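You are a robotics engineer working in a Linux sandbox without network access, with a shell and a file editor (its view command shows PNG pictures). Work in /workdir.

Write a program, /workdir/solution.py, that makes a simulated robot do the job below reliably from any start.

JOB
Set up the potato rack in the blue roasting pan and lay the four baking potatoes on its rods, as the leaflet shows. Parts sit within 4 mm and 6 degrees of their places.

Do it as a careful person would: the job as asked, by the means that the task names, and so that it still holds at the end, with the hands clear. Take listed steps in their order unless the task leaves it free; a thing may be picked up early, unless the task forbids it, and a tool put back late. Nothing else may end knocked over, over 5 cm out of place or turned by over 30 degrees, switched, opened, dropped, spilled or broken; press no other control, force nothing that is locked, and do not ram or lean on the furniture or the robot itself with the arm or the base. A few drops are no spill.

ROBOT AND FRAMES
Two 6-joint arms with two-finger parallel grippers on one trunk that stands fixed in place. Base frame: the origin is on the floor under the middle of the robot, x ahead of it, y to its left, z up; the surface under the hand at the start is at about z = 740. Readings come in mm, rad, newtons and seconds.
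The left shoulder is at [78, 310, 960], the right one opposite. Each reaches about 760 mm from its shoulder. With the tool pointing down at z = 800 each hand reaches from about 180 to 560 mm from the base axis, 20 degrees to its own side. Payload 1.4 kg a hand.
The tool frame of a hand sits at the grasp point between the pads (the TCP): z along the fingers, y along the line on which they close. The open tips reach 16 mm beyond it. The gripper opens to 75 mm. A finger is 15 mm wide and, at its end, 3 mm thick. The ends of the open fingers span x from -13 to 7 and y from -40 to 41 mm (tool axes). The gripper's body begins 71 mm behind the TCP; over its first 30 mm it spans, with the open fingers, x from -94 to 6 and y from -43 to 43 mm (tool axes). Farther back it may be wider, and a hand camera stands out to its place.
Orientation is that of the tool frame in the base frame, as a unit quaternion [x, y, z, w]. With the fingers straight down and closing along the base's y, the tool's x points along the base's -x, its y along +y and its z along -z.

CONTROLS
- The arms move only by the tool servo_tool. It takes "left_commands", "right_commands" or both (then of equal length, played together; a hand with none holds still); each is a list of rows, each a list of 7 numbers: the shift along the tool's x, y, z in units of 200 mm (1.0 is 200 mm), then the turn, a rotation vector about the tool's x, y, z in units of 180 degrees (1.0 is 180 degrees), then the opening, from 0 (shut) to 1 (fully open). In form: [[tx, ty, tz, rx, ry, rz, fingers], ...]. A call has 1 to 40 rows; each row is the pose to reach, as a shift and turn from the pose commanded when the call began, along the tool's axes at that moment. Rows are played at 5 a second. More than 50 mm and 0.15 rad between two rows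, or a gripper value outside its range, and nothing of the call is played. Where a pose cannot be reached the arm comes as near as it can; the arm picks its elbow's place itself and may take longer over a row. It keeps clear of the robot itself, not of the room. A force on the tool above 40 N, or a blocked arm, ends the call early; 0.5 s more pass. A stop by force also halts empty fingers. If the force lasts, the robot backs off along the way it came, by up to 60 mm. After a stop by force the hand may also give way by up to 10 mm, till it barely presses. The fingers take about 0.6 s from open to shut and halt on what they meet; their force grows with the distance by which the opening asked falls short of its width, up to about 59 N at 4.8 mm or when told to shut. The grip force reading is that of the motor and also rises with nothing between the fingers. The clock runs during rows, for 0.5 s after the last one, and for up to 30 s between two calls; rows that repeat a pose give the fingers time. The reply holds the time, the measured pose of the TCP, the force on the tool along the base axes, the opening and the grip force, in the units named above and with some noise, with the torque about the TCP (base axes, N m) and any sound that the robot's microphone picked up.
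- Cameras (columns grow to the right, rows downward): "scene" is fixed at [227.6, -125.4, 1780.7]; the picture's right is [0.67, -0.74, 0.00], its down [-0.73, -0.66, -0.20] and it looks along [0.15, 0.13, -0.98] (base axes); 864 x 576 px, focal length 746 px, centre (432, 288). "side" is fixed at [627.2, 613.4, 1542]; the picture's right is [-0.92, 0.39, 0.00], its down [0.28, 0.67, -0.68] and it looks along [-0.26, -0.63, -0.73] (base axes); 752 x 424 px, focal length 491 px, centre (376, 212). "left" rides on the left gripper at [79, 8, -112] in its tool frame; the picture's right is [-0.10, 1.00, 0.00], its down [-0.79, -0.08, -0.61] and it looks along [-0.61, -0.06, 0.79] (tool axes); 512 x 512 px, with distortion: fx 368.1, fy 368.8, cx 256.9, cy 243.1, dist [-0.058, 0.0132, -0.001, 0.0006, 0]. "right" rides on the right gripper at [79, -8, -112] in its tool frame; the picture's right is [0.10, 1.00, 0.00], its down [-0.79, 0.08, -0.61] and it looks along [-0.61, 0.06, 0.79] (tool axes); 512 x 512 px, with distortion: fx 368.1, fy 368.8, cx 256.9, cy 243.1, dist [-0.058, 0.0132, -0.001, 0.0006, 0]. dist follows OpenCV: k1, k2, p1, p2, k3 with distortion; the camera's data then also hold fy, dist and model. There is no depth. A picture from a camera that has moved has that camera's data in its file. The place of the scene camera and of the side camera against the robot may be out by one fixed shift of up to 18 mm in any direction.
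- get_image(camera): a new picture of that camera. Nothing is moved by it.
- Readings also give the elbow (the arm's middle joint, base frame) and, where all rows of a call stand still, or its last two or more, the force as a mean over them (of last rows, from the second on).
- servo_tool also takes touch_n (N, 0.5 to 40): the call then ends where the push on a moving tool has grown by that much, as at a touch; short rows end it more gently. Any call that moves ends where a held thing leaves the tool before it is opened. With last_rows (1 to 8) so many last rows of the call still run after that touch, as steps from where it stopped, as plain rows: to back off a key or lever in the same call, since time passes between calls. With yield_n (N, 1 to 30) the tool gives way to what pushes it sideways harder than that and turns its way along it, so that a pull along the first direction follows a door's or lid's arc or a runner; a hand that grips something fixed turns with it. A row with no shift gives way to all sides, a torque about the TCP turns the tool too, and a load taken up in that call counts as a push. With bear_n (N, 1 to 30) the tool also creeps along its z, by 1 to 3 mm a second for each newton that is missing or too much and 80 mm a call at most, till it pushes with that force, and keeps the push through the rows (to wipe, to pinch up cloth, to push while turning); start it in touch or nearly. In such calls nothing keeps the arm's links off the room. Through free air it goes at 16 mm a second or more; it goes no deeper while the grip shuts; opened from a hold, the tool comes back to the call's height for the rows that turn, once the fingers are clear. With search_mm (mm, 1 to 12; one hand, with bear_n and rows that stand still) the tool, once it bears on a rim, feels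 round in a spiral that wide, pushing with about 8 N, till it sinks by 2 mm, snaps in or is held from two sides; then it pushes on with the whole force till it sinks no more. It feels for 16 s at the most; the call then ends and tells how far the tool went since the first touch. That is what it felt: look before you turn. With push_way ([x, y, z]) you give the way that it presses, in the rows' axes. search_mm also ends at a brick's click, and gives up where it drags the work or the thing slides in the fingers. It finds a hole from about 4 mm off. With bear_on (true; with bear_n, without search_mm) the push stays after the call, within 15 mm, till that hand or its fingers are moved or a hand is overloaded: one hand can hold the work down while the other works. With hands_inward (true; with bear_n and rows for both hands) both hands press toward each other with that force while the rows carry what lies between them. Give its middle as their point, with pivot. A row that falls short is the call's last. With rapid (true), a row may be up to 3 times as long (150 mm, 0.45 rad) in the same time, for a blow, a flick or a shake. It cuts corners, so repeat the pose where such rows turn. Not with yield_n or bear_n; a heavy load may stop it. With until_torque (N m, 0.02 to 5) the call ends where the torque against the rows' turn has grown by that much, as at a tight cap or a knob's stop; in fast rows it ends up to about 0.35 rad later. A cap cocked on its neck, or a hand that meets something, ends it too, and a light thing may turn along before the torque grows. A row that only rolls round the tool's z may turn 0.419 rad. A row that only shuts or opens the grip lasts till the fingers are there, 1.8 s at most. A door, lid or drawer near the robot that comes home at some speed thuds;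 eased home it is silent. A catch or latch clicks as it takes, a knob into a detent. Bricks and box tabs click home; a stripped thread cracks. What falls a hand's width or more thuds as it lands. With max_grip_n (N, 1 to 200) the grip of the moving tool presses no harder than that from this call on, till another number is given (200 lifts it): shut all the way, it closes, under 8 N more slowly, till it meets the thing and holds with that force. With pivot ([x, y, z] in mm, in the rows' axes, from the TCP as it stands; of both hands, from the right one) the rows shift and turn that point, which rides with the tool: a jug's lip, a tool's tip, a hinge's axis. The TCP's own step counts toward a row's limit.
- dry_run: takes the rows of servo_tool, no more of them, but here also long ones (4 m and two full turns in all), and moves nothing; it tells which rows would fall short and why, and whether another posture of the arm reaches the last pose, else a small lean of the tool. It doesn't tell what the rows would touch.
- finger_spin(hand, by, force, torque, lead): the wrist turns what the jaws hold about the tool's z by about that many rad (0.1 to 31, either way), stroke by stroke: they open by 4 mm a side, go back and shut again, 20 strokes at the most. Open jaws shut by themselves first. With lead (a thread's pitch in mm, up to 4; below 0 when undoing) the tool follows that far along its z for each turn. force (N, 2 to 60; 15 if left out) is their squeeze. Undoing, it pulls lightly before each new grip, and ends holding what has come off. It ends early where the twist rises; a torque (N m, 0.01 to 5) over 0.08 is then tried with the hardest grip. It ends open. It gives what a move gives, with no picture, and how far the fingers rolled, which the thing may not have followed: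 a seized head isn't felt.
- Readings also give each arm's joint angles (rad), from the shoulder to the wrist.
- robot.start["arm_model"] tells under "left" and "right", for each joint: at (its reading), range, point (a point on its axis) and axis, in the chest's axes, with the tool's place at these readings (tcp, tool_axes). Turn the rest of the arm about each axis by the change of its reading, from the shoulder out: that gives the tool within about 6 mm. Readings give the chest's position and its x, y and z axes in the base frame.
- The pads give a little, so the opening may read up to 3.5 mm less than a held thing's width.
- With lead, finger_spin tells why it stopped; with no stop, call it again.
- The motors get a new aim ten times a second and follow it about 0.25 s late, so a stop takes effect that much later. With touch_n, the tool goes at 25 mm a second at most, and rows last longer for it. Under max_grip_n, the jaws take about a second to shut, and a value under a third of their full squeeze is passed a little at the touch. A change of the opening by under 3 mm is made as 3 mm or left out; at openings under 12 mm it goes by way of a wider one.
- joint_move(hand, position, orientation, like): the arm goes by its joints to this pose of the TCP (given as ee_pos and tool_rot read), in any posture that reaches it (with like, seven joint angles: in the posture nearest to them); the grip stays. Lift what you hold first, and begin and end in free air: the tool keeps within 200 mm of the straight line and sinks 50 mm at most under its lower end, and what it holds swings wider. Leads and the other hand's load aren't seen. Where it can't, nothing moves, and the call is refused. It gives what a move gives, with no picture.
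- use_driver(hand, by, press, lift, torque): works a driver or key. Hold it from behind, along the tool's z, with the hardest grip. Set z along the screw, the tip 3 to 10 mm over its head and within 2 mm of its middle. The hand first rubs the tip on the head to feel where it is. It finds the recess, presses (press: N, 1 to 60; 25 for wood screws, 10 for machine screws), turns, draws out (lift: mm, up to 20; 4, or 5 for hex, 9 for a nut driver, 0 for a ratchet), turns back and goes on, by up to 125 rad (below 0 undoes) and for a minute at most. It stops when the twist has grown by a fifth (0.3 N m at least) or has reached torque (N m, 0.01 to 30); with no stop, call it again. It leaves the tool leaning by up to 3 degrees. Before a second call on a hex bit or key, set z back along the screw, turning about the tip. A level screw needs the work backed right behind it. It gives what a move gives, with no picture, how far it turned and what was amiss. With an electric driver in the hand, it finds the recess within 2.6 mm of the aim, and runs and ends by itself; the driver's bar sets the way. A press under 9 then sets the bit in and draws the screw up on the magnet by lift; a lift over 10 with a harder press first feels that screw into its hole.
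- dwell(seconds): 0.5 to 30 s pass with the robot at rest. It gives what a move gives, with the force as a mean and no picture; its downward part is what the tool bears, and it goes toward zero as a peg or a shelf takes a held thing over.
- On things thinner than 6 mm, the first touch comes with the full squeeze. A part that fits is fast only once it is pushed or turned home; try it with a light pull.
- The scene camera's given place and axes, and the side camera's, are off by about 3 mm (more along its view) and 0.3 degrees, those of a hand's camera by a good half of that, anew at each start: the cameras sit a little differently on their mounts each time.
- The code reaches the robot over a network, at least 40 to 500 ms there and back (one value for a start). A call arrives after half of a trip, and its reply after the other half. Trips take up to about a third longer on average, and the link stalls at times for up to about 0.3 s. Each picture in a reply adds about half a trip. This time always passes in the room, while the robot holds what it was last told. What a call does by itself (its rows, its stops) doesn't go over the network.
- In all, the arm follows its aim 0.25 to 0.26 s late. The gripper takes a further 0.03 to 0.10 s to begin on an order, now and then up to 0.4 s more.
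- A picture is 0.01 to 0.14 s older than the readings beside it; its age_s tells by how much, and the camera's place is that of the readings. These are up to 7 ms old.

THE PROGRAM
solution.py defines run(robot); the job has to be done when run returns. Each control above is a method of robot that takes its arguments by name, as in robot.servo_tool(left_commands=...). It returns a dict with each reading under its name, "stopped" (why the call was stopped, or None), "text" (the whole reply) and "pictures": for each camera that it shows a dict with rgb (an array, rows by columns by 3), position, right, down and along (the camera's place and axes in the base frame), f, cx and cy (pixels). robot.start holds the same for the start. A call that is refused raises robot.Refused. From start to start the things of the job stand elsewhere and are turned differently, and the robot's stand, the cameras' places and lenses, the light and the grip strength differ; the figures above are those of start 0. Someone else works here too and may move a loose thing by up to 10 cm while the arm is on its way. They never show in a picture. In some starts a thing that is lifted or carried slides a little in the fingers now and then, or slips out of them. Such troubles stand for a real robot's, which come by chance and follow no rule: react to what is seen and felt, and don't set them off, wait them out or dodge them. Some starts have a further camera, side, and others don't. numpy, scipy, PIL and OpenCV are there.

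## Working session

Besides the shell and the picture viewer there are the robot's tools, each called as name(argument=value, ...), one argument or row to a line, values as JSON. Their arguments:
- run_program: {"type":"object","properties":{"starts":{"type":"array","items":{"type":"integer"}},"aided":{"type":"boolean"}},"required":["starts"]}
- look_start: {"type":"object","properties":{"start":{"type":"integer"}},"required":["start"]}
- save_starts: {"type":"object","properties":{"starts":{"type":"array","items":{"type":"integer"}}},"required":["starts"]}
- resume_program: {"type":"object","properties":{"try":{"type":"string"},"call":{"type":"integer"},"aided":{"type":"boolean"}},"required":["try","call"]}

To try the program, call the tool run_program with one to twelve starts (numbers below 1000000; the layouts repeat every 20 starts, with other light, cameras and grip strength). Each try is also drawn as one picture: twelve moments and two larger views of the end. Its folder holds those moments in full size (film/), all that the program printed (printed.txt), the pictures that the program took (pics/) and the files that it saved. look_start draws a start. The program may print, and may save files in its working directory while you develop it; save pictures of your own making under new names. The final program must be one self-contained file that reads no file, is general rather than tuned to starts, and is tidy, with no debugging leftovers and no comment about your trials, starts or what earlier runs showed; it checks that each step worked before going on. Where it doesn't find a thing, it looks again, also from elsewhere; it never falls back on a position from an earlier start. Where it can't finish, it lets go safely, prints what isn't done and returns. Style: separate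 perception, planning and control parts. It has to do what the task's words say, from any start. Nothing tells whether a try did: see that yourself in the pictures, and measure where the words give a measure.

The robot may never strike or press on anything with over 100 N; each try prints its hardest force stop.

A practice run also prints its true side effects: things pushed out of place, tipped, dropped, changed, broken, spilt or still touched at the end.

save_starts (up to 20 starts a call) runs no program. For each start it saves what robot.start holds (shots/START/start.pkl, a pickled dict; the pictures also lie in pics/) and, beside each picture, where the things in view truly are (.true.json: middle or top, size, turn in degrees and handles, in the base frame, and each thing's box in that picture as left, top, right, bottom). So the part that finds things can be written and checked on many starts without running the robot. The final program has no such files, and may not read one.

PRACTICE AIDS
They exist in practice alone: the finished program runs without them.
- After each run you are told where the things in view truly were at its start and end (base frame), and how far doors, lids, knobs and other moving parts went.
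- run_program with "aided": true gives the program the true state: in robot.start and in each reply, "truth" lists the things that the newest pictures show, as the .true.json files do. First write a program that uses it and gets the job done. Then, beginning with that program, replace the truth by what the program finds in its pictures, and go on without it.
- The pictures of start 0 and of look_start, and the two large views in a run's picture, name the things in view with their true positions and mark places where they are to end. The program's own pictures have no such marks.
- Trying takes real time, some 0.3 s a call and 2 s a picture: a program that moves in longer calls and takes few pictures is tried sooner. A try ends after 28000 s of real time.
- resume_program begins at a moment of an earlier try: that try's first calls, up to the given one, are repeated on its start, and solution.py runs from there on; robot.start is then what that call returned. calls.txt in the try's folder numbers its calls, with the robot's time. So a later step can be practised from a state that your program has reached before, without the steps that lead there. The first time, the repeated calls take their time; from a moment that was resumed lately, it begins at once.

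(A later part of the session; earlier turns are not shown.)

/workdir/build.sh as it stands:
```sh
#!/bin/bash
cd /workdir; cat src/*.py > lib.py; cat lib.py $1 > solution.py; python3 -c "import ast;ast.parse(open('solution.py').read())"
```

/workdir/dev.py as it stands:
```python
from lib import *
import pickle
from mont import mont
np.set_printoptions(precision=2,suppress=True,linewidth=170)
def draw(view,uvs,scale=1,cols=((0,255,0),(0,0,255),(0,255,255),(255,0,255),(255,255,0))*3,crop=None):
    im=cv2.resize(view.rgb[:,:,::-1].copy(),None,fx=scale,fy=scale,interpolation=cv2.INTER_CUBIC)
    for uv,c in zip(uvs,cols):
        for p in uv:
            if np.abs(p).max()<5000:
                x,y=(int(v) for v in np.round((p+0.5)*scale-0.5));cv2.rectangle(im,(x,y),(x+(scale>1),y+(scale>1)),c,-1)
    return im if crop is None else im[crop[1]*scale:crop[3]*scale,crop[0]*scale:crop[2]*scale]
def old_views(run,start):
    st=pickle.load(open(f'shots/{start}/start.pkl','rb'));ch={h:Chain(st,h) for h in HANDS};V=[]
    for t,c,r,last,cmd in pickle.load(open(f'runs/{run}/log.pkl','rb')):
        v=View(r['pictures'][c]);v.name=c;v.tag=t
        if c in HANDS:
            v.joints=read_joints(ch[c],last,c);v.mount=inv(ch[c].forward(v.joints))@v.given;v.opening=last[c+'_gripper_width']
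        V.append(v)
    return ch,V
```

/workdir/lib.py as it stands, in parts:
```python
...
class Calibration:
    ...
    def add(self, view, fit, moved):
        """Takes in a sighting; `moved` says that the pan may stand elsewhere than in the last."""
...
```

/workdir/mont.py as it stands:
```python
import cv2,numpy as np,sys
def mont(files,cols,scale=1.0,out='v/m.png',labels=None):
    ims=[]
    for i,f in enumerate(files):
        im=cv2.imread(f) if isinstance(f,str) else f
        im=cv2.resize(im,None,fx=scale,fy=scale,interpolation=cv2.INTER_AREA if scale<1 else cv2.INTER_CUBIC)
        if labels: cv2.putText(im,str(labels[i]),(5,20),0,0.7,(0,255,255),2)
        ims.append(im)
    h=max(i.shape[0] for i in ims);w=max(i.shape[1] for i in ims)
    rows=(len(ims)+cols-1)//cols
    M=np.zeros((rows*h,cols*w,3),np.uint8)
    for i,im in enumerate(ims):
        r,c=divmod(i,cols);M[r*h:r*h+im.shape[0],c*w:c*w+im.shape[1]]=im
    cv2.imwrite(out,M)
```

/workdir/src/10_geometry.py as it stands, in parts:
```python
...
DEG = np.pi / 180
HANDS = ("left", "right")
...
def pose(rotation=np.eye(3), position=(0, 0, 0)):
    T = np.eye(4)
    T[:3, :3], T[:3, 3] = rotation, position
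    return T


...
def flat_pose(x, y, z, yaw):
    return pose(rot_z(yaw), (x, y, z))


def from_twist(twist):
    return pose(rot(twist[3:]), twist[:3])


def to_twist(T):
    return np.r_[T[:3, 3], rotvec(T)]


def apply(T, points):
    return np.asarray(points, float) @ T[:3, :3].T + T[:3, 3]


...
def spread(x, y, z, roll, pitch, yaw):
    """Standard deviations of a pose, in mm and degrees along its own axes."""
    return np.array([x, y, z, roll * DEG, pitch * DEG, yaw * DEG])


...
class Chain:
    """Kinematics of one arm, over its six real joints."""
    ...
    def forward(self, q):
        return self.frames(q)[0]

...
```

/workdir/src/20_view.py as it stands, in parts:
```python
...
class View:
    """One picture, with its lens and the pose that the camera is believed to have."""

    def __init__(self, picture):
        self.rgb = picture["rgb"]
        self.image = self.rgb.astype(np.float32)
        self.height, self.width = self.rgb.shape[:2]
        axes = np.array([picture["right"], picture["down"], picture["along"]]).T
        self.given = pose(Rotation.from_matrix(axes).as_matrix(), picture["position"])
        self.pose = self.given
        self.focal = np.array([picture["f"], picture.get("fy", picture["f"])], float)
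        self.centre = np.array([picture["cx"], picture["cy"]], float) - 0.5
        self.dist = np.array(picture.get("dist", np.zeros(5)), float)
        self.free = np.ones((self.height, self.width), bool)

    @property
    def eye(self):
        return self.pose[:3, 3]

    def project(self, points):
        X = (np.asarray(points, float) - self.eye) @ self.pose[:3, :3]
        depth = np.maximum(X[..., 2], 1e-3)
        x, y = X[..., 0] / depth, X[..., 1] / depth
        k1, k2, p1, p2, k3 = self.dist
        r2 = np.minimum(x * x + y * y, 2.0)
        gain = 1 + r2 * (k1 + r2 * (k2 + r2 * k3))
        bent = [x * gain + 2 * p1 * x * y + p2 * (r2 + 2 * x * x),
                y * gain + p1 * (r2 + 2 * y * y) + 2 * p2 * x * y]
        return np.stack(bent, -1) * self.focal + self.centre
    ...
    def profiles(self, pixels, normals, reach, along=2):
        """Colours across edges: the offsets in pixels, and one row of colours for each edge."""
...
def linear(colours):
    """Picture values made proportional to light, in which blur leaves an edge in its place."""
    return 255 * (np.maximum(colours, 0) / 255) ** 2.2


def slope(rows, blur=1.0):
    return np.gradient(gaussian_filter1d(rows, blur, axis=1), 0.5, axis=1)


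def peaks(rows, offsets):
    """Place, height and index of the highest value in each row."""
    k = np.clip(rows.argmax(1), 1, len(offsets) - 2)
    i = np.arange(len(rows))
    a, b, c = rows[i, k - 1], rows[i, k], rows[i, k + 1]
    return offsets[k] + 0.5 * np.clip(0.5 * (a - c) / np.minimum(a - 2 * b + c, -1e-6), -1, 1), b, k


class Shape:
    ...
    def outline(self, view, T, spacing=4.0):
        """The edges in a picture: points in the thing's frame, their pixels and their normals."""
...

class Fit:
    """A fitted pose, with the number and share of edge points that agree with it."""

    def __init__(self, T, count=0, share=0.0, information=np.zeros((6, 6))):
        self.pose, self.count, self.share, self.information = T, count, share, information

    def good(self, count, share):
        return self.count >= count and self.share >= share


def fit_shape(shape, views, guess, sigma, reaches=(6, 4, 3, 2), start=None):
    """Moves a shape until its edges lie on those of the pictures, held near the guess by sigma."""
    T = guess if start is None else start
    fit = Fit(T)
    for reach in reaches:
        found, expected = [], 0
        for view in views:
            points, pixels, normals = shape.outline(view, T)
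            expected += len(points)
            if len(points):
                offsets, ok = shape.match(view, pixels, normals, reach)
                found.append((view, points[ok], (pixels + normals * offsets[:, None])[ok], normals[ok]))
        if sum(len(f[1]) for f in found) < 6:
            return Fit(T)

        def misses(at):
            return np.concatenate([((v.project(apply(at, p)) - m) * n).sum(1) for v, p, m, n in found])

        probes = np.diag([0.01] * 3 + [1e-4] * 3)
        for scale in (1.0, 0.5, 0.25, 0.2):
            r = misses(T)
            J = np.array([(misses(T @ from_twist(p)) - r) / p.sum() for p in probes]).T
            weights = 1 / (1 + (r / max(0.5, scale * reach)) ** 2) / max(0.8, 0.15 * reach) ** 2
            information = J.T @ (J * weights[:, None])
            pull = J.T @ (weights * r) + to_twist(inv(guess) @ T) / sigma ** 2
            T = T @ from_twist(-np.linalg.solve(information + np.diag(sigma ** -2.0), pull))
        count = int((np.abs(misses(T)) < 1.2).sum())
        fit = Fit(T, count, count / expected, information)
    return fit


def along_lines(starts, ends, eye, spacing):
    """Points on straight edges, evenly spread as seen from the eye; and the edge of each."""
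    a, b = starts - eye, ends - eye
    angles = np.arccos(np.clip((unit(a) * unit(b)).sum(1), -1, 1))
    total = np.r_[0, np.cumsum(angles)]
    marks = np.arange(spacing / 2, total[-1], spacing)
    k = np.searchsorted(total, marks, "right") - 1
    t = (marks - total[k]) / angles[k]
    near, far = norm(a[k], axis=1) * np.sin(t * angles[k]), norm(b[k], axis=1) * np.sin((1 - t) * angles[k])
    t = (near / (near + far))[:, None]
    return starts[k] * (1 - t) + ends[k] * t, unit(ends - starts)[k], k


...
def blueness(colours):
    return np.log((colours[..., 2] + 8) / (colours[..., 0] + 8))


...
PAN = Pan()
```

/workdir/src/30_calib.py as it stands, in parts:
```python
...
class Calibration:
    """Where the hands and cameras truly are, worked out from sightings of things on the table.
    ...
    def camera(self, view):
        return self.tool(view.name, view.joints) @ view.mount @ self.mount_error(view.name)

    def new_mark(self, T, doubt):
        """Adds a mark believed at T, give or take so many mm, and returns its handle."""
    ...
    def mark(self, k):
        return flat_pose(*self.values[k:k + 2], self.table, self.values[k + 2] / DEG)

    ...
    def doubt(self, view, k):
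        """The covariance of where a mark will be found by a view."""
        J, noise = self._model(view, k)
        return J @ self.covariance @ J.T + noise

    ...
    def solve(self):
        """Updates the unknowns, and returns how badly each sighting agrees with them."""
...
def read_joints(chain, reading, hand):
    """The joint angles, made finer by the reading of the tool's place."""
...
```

View /workdir/v/a.png

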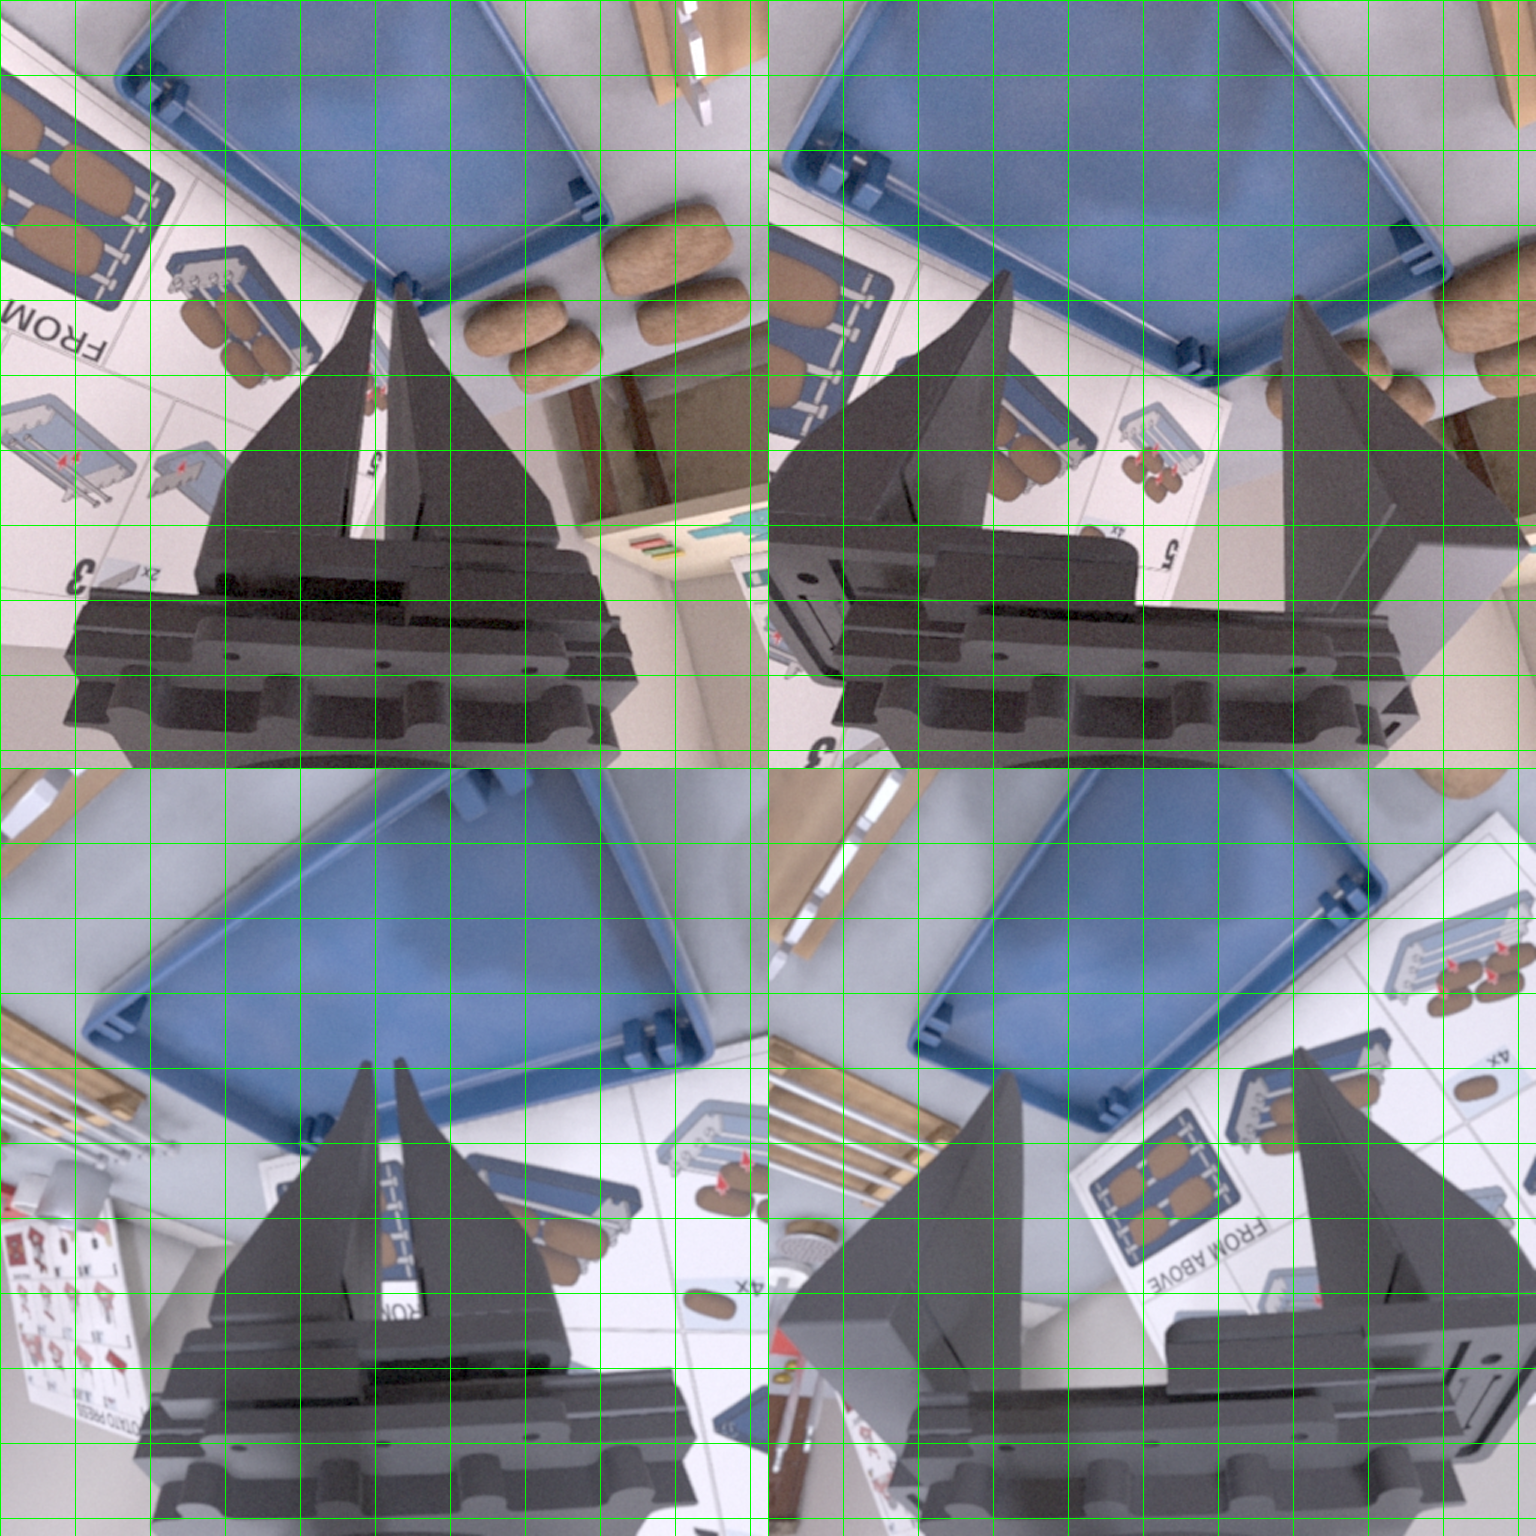

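```bash
cd /workdir; python3 - <<'E'
p='/workdir/src/20_view.py';s=open(p).read()
s=s.replace('''    """One picture, with its lens and the pose that the camera is believed to have."""

    def __init__(self, picture):
        self.rgb''','''    """One picture, with its lens and the pose that the camera is believed to have."""

    FINGER = np.array([(7, 0, 17), (7, 3, 17), (-4, 0, 17), (-4, 3, 17), (6, 27, -52), (6, 33, -71),
                       (6, 0, -71), (-68, 0, -71), (-68, 27, -71)], float)

    def __init__(self, name, picture):
        self.name, self.rgb''').replace('self.name, self.rgb = picture["rgb"]','self.name, self.rgb = name, picture["rgb"]')
s=s.replace('''        self.free = np.ones((self.height, self.width), bool)

''','''        self.free = np.ones((self.height, self.width), bool)
        self.joints = self.mount = None

    def ride(self, joints, mount, opening):
        """Notes where a hand's camera was, and blanks out the hand's own fingers and body."""
        self.joints, self.mount = joints, mount
        hidden = np.zeros(self.free.shape, np.uint8)
        for side in (1, -1):
            finger = (self.FINGER + [0, opening / 2, 0]) * [1, side, 1]
            pixels = self.project(apply(self.pose @ inv(mount), finger))
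            cv2.fillConvexPoly(hidden, cv2.convexHull(np.round(pixels).astype(np.int32)), 1)
        hidden[int(0.69 * self.height):] = 1
        self.free = cv2.dilate(hidden, np.ones((15, 15), np.uint8)) == 0

''')
# fit with full covariance prior
a=s.index('class Fit:');b=s.index('def along_lines')
s=s[:a]+'''class Fit:
    """A fitted pose, with the number and share of edge points that agree with it.

    `information` and `measured` tell what the pictures alone say of the pose.
    """

    def __init__(self, T, count=0, share=0.0, information=np.zeros((6, 6)), measured=None):
        self.pose, self.count, self.share = T, count, share
        self.information, self.measured = information, measured

    def good(self, count, share):
        return self.count >= count and self.share >= share


def fit_shape(shape, views, guess, doubt, reaches=(6, 4, 3, 2), start=None):
    """Moves a shape until its edges lie on those of the pictures.

    It is held near the guess by `doubt`: standard deviations, or a covariance.
    """
    prior = np.diag(doubt ** -2.0) if doubt.ndim == 1 else inv(doubt)
    T = guess if start is None else start
    probes = np.diag([0.01] * 3 + [1e-4] * 3)
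    for reach in reaches:
        found, expected = [], 0
        for view in views:
            points, pixels, normals = shape.outline(view, T)
            expected += len(points)
            if len(points):
                offsets, ok = shape.match(view, pixels, normals, reach)
                found.append((view, points[ok], (pixels + normals * offsets[:, None])[ok], normals[ok]))
        if sum(len(f[1]) for f in found) < 6:
            return Fit(T)

        def misses(at):
            return np.concatenate([((v.project(apply(at, p)) - m) * n).sum(1) for v, p, m, n in found])

        r = misses(T)
        J = np.array([(misses(T @ from_twist(p)) - r) / p.sum() for p in probes]).T
        for scale in (1.0, 0.5, 0.25, 0.2):
            weights = 1 / (1 + (r / max(0.5, scale * reach)) ** 2) / max(1.0, 0.2 * reach) ** 2
            information = J.T @ (J * weights[:, None])
            pull = J.T @ (weights * r) + prior @ to_twist(inv(guess) @ T)
            T = T @ from_twist(-np.linalg.solve(information + prior, pull))
            r = misses(T)
    count = int((np.abs(r) < 1.2).sum())
    alone = -np.linalg.solve(information + 1e-3 * prior, J.T @ (weights * r))
    return Fit(T, count, count / expected, information, T @ from_twist(alone))


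'''+s[b:]
open(p,'w').write(s)
E
cat > src/25_things.py <<'E'
class Wooden(Convex):
    """A wooden block on the table, told from what is round it by its colour."""

    def __init__(self, half_x, half_y, height):
        super().__init__(list(itertools.product([-half_x, half_x], [-half_y, half_y], [0, height])))

    def match(self, view, pixels, normals, reach):
        offsets, colours = view.profiles(pixels, normals, reach + 4)
        warm = -blueness(gaussian_filter1d(colours, 1.0, axis=1))
        rough, _, k = peaks(-slope(warm, 1.5) * (np.abs(offsets) <= reach), offsets)
        i, inner, outer = np.arange(len(k)), np.maximum(k - 6, 0), np.minimum(k + 6, len(offsets) - 1)
        light = linear(colours)
        found, _, _ = peaks(norm(slope(light), axis=2) * (np.abs(offsets - rough[:, None]) < 2.1), offsets)
        return found, (warm[i, inner] - warm[i, outer] > 0.3) & (warm[i, inner] > 0.45) & (warm[i, outer] < 0.3)


HOLDER = Wooden(38, 88, 18)

E
cat >> dev.py <<'E'
def old_views(run,start):
    st=pickle.load(open(f'shots/{start}/start.pkl','rb'));ch={h:Chain(st,h) for h in HANDS};V=[]
    for t,c,r,last,cmd in pickle.load(open(f'runs/{run}/log.pkl','rb')):
        v=View(c,r['pictures'][c]);v.tag=t
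        if c in HANDS:
            q=read_joints(ch[c],last,c);v.opening=last[c+'_gripper_width'];v.ride(q,inv(ch[c].forward(q))@v.given,v.opening)
        V.append(v)
    return ch,V
def tw(T):
    t=to_twist(T);return np.r_[t[:3],t[3:]/DEG]
E
./build.sh; cat > m1.py <<'E'
from dev import *
import time
ch,V=old_views('005_start16',16)
W,pans,table=pickle.load(open('v16.pkl','rb'))
C=Calibration(ch)
P0=flat_pose(518,-1,740,1);H0=flat_pose(357,-48.5,740,-1)
kp=C.new_mark(P0,0.5);kh=C.new_mark(H0,0.5)
G=flat_pose(523.82,6.67,739.58,1.29)@inv(P0)
t0=time.time()
for i in list(range(0,23))+list(range(33,43)):
    v=V[i];v.pose=C.camera(v)
    for nm,sh,k,T0 in (('pan',PAN,kp,P0),('hold',HOLDER,kh,H0)):
        if nm=='hold' and not 10<=i<23: continue
        start=v.pose@inv(W[i].pose)@G@T0
        D=C.doubt(v,k)
        f=fit_shape(sh,[v],C.mark(k),D*4,(16,10,6,4,3,2),start=start if len(C.sightings)<1 or i==33 else None)
        print(i,nm,f.count,round(f.share,2),tw(inv(C.mark(k))@f.pose),np.sqrt(np.diag(D))/[1,1,1,DEG,DEG,DEG])
        if f.good(30,0.3): C.add(v,k,f)
print(C.solve(),time.time()-t0)
print(C.offsets('right')/DEG,C.offsets('left')/DEG,C.values[6:9],C.values[18:21],C.table,tw(C.mark(kp)),tw(C.mark(kh)))
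for v in V:
    if v.name in HANDS: v.pose=C.camera(v)
pickle.dump(V,open('v16b.pkl','wb'))
E
python3 m1.py
```

```text
0 pan 118 0.96 [ 9.38  8.98  6.11 -0.58 -2.89 -0.84] [20.35 21.98 21.57  2.63  3.08  2.83]
1 pan 137 0.87 [-1.   -0.82  0.26  0.94  0.78 -0.28] [3.19 3.27 3.09 0.43 0.5  0.45]
2 pan 157 0.89 [-2.3   0.99  0.83  0.43 -0.59  0.17] [3.   2.88 2.84 0.37 0.42 0.38]
3 pan 163 0.96 [-0.94 -1.17 -0.29  0.09  0.97 -0.08] [2.65 2.7  2.55 0.35 0.39 0.35]
4 pan 112 0.67 [ 0.14 -0.32  1.05 -0.15 -0.19 -0.09] [2.45 2.52 2.47 0.33 0.38 0.34]
5 pan 146 0.92 [-0.14 -0.63 -0.93  0.21  0.66 -0.01] [2.55 2.57 2.42 0.32 0.38 0.33]
6 pan 99 0.61 [ 0.56  0.19  1.63 -0.16 -0.33 -0.02] [2.41 2.45 2.38 0.31 0.38 0.33]
7 pan 74 0.47 [-0.35  0.15 -1.12 -0.14 -0.04  0.07] [2.32 2.4  2.33 0.3  0.37 0.32]
8 pan 128 0.82 [ 1.46  0.94 -0.92  0.27 -0.16  0.06] [2.54 2.44 2.41 0.3  0.38 0.32]
9 pan 120 0.85 [ 0.2   0.24  0.13 -0.36 -0.25  0.19] [2.55 2.44 2.36 0.31 0.39 0.32]
10 pan 132 0.99 [-3.4   3.89  2.34  0.22 -0.51  0.5 ] [2.59 2.89 2.75 0.33 0.36 0.32]
10 hold 92 0.58 [-0.87  3.45 -1.88  0.12 -0.1   0.52] [2.46 2.42 1.86 0.32 0.34 0.37]
11 pan 98 1.0 [-1.51  0.42  1.45  0.09 -0.34 -0.01] [2.37 2.52 2.54 0.3  0.35 0.31]
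11 hold 93 0.52 [ 0.79  1.21 -2.34  0.04  0.08  0.12] [2.32 2.16 1.72 0.31 0.34 0.35]
12 pan 60 1.0 [-2.98  0.57 -1.89  0.05  0.37 -0.01] [2.38 2.47 2.44 0.3  0.35 0.31]
12 hold 90 0.58 [-0.28 -0.33 -2.61 -0.    0.15  0.05] [2.33 2.11 1.67 0.3  0.34 0.34]
13 pan 82 0.96 [-3.12  2.81 -1.28 -0.23  0.14  0.45] [2.15 2.32 2.33 0.3  0.34 0.31]
13 hold 111 0.75 [ -2.21   0.37 -11.41  -0.46   0.55   0.33] [2.12 1.98 1.6  0.3  0.33 0.33]
14 pan 118 0.91 [-0.46  4.9   3.21  0.15 -0.56  0.22] [2.31 2.46 2.46 0.3  0.34 0.31]
14 hold 100 0.74 [ 1.64  4.76 -0.4   0.44 -0.26  0.17] [2.25 2.1  1.67 0.31 0.33 0.33]
15 pan 113 0.8 [ 2.66  3.06  5.53  0.16 -0.66 -0.1 ] [2.49 2.58 2.88 0.29 0.34 0.31]
15 hold 81 0.59 [ 3.2   3.72  2.69  0.32 -0.35 -0.01] [2.37 2.13 2.   0.3  0.34 0.32]
16 pan 103 0.78 [ 0.34  4.9   3.04  0.11 -0.45  0.18] [2.34 2.48 2.71 0.29 0.34 0.31]
16 hold 74 0.52 [ 1.12  4.6   0.89  0.31 -0.2   0.25] [2.25 2.04 1.84 0.3  0.34 0.32]
17 pan 46 0.64 [ 3.32  1.73  2.    0.2  -0.18  0.01] [2.46 2.5  2.64 0.31 0.37 0.31]
17 hold 77 0.69 [ 1.24  2.45  0.37  0.3  -0.15  0.03] [2.38 2.08 1.76 0.31 0.36 0.31]
18 pan 58 0.97 [-3.08  0.85 -1.69 -0.06  0.3   0.13] [2.27 2.61 2.37 0.32 0.33 0.31]
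18 hold 27 0.19 [  0.05   6.49 -10.07  -0.09   0.03   2.81] [2.2  2.26 1.62 0.33 0.33 0.32]
19 pan 40 0.87 [-0.08  1.5   1.46  0.29 -0.05 -0.14] [2.27 2.61 2.43 0.34 0.34 0.31]
19 hold 84 0.67 [-1.63  5.15 -5.15  0.47  0.32 -0.18] [2.19 2.24 1.64 0.34 0.34 0.32]
20 pan 58 0.42 [-2.08  4.91  4.89 -0.09 -0.73  0.68] [2.   2.86 2.73 0.39 0.28 0.29]
20 hold 90 0.54 [-0.7   4.74  3.23  0.28 -0.19  0.46] [1.87 2.5  1.95 0.39 0.27 0.3 ]
21 pan 55 0.44 [ 0.26  2.34  3.68  0.   -0.58  0.31] [1.96 2.78 2.74 0.37 0.28 0.3 ]
21 hold 92 0.56 [ 1.8   2.89  2.44  0.24 -0.27  0.09] [1.83 2.4  1.95 0.37 0.27 0.3 ]
22 pan 54 0.48 [ 0.8   1.52  2.84  0.05 -0.4   0.17] [2.02 2.7  2.74 0.35 0.29 0.3 ]
22 hold 94 0.59 [ 1.75  1.88  1.65  0.24 -0.22  0.03] [1.89 2.31 1.92 0.35 0.28 0.31]
33 pan 120 0.98 [ 5.15 -1.99  3.57 -1.74 -0.09  0.37] [20.64 21.98 21.42  2.65  3.05  2.84]
34 pan 98 0.77 [-0.42 -0.79  1.75  1.22 -0.36 -0.16] [3.15 3.39 3.16 0.45 0.47 0.44]
35 pan 144 0.89 [ 0.03  1.9   0.16 -0.38 -0.27  0.28] [2.87 2.94 2.8  0.39 0.41 0.38]
36 pan 144 0.91 [-1.9   1.02 -1.41 -0.08  1.25  0.2 ] [2.79 2.81 2.63 0.37 0.39 0.36]
37 pan 124 0.78 [-1.42  0.18 -1.57  0.08  0.77  0.15] [2.6  2.65 2.52 0.35 0.39 0.35]
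38 pan 128 0.8 [-0.65 -0.41  2.07  0.83 -0.73  0.29] [2.6  2.56 2.49 0.34 0.39 0.34]
39 pan 131 0.87 [-1.5  -2.13 -0.6   0.02 -0.18 -0.29] [2.44 2.54 2.38 0.32 0.38 0.33]
40 pan 88 0.61 [-0.03 -1.62  0.77 -0.13 -0.11 -0.15] [2.33 2.38 2.36 0.32 0.37 0.33]
41 pan 144 0.98 [ 0.78  1.21  0.51 -0.04 -0.24  0.06] [2.52 2.5  2.36 0.32 0.37 0.32]
42 pan 136 0.99 [ 0.16 -0.34 -0.5  -0.26  0.03 -0.01] [2.41 2.4  2.34 0.31 0.37 0.32]
[2.9  3.87 0.88 5.71 1.84 4.79 2.08 1.66 2.07 2.36 1.93 0.94 2.   1.22 1.95 2.23 1.82 7.2  2.33 1.38 2.18 0.81 2.44 1.64 1.5  0.86 1.55 1.17 5.25 3.27 1.89 2.36 1.25
 1.62 1.07 2.13 3.35 2.43 4.3  3.29 3.93 1.43 0.77 1.14 0.98] 2.1870007514953613
[-1.46  0.99 -1.36  2.36 -1.65 -1.53] [ 0.54  0.4  -0.01  0.34  0.77 -0.11] [ 0.22 -1.03 -0.64] [ 0.68 -0.28 -0.37] 740.6555914533375 [516.8   -1.79 740.66   0.     0.     0.73] [357.23 -47.37 740.66   0.     0.    -1.11]
```

```bash
cd /workdir; cat > m2.py <<'E'
from dev import *
V=pickle.load(open('v16b.pkl','rb'))
P0=flat_pose(516.8,-1.8,740.6,0.73);H0=flat_pose(357.2,-47.4,740.6,-1.1)
ims=[]
for i,sh,T in ((7,PAN,P0),(6,PAN,P0),(13,HOLDER,H0),(18,HOLDER,H0)):
    v=V[i];f=fit_shape(sh,[v],T,spread(5,5,5,.7,.7,.7),(10,6,4,3,2,2))
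    p,uv,n=sh.outline(v,f.pose);o,ok=sh.match(v,uv,n,4)
    print(i,f.count,f.share,tw(inv(T)@f.pose));print(np.round(o[ok],1))
    ims.append(draw(v,[uv,(uv+n*o[:,None])[ok]],2,crop=(0,0,512,300)))
mont(ims,2,1,'v/a.png')
E
python3 m2.py
```

```text
7 84 0.5316455696202531 [-0.06 -3.01 -0.51 -0.5   0.02 -0.15]
[ 0.2  0.3  0.1 -0.  -0.   0.1  0.1 -0.  -0.   0.   0.1  0.1  0.   0.1  0.1  0.1 -0.   0.   0.1  0.2  0.2  0.3  0.2  0.   0.2  0.1 -0.1 -0.1  0.  -0.  -0.1 -0.1  0.
  0.1 -0.1 -0.3 -0.3 -0.3 -0.4 -0.2 -0.4 -0.3 -0.  -0.2 -0.4  0.3  0.6 -0.5 -0.9 -1.2 -1.1 -1.1 -1.2 -1.  -1.  -1.   0.5  1.   0.6  1.   1.   1.   1.   1.1  0.6  0.6
  0.7  0.8  0.9  0.8  0.7  0.8  0.1 -0.3 -0.9 -0.9 -0.9 -1.  -1.  -1.5 -1.8 -1.7 -1.9 -2.  -2.3  0.4  0.3  0.4  0.4  0.3]
6 99 0.6111111111111112 [ 0.74 -2.94  1.76 -0.24 -0.06 -0.3 ]
[ 0.   0.  -0.1 -0.2 -0.1 -0.1 -0.2 -0.1 -0.  -0.1 -0.1 -0.1  0.1 -0.  -0.   0.1  0.   0.   0.   0.1  0.2  0.   0.1  0.1  0.1 -0.   0.   0.   0.1  0.1  0.1  0.1  0.1
 -0.   0.1  0.1 -0.   0.1  0.   0.1  0.1  0.1  0.1  0.1  0.1  0.  -0.  -0.   0.  -0.  -0.  -0.  -0.  -0.  -0.  -0.  -0.  -0.1 -0.1 -0.1 -0.1 -0.1 -0.2 -0.2 -0.2 -0.1
 -0.2 -0.1 -0.1 -0.   0.3  0.4  0.3  0.1 -0.1 -0.2 -3.3 -2.3 -2.4 -2.3 -2.1 -0.4 -0.4 -0.  -0.   0.  -0.  -0.2 -0.2 -0.   0.1  0.1  0.1 -0.1 -0.   0.  -1.  -1.5 -1.7
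 -1.7 -1.8 -1.8  4.   4.  -2.3 -2.2 -2.7 -2.9  0.  -0.3 -0.1  0.  -0.1]
13 111 0.75 [ -3.44  -2.56 -11.21  -0.3    0.15   0.23]
[-0.  -0.1  0.  -0.1  0.1 -0.   0.   0.1  0.1 -0.  -0.1 -0.2  0.   0.1 -0.1 -0.   0.2  0.1  0.   0.1  0.1  0.1  0.   0.1  0.1  0.1  0.1  0.1  0.1 -0.1 -0.  -0.   0.
 -0.  -0.1 -0.1 -0.2 -0.1 -0.1 -0.1  0.  -0.2 -0.  -0.  -0.1 -0.1 -0.2 -0.   0.1  0.1 -0.  -0.1 -0.1 -0.1 -0.  -0.   0.1  0.1  0.1 -0.1 -0.  -0.1  0.  -0.  -0.   0.
  0.1 -0.  -0.  -4.9  0.1 -0.1 -0.2 -0.1 -0.  -0.1  0.2  0.1 -0.5 -1.7  0.  -0.1 -0.3 -0.2 -0.2 -0.  -0.  -0.2 -0.  -0.   0.   0.3  0.2 -0.9 -0.6 -0.3 -0.2 -0.1 -0.1
 -0.1  0.1  0.2  0.3  0.5  0.2 -1.5 -0.4 -0.1  0.   0.  -0.   0.1  0.5  0.6]
18 80 0.5882352941176471 [ -0.84  21.18 -35.89   0.21  -0.14   0.33]
[-0.1 -0.1 -0.1 -0.  -3.7 -3.3 -3.6 -3.5 -1.  -0.2 -0.  -0.2 -0.2 -0.2 -0.1 -0.1 -0.  -3.  -3.4 -3.2 -2.9 -1.2 -0.5 -0.3 -0.4 -0.6 -0.4 -0.4 -0.4 -0.4 -0.2 -0.1 -3.9
 -3.4 -3.  -1.3 -0.5 -0.4 -0.5 -0.4 -0.6 -0.5 -3.9 -3.2 -1.9  0.2  0.2  0.2  0.1  0.   0.1  0.1  0.1  0.1  0.1  0.1  0.1  0.1 -0.2 -0.2 -0.2 -0.5 -0.6 -0.3 -0.4 -0.3
  0.1  0.  -0.2 -0.3 -0.3 -0.2 -0.2 -0.3 -0.5  0.   0.1 -0.2 -0.4 -0.5 -0.7 -1.  -0.8 -0.6 -0.3 -0.4 -0.7 -0.8 -0.9 -1.1 -1.3 -1.2 -0.9  0.2 -0.1]
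```

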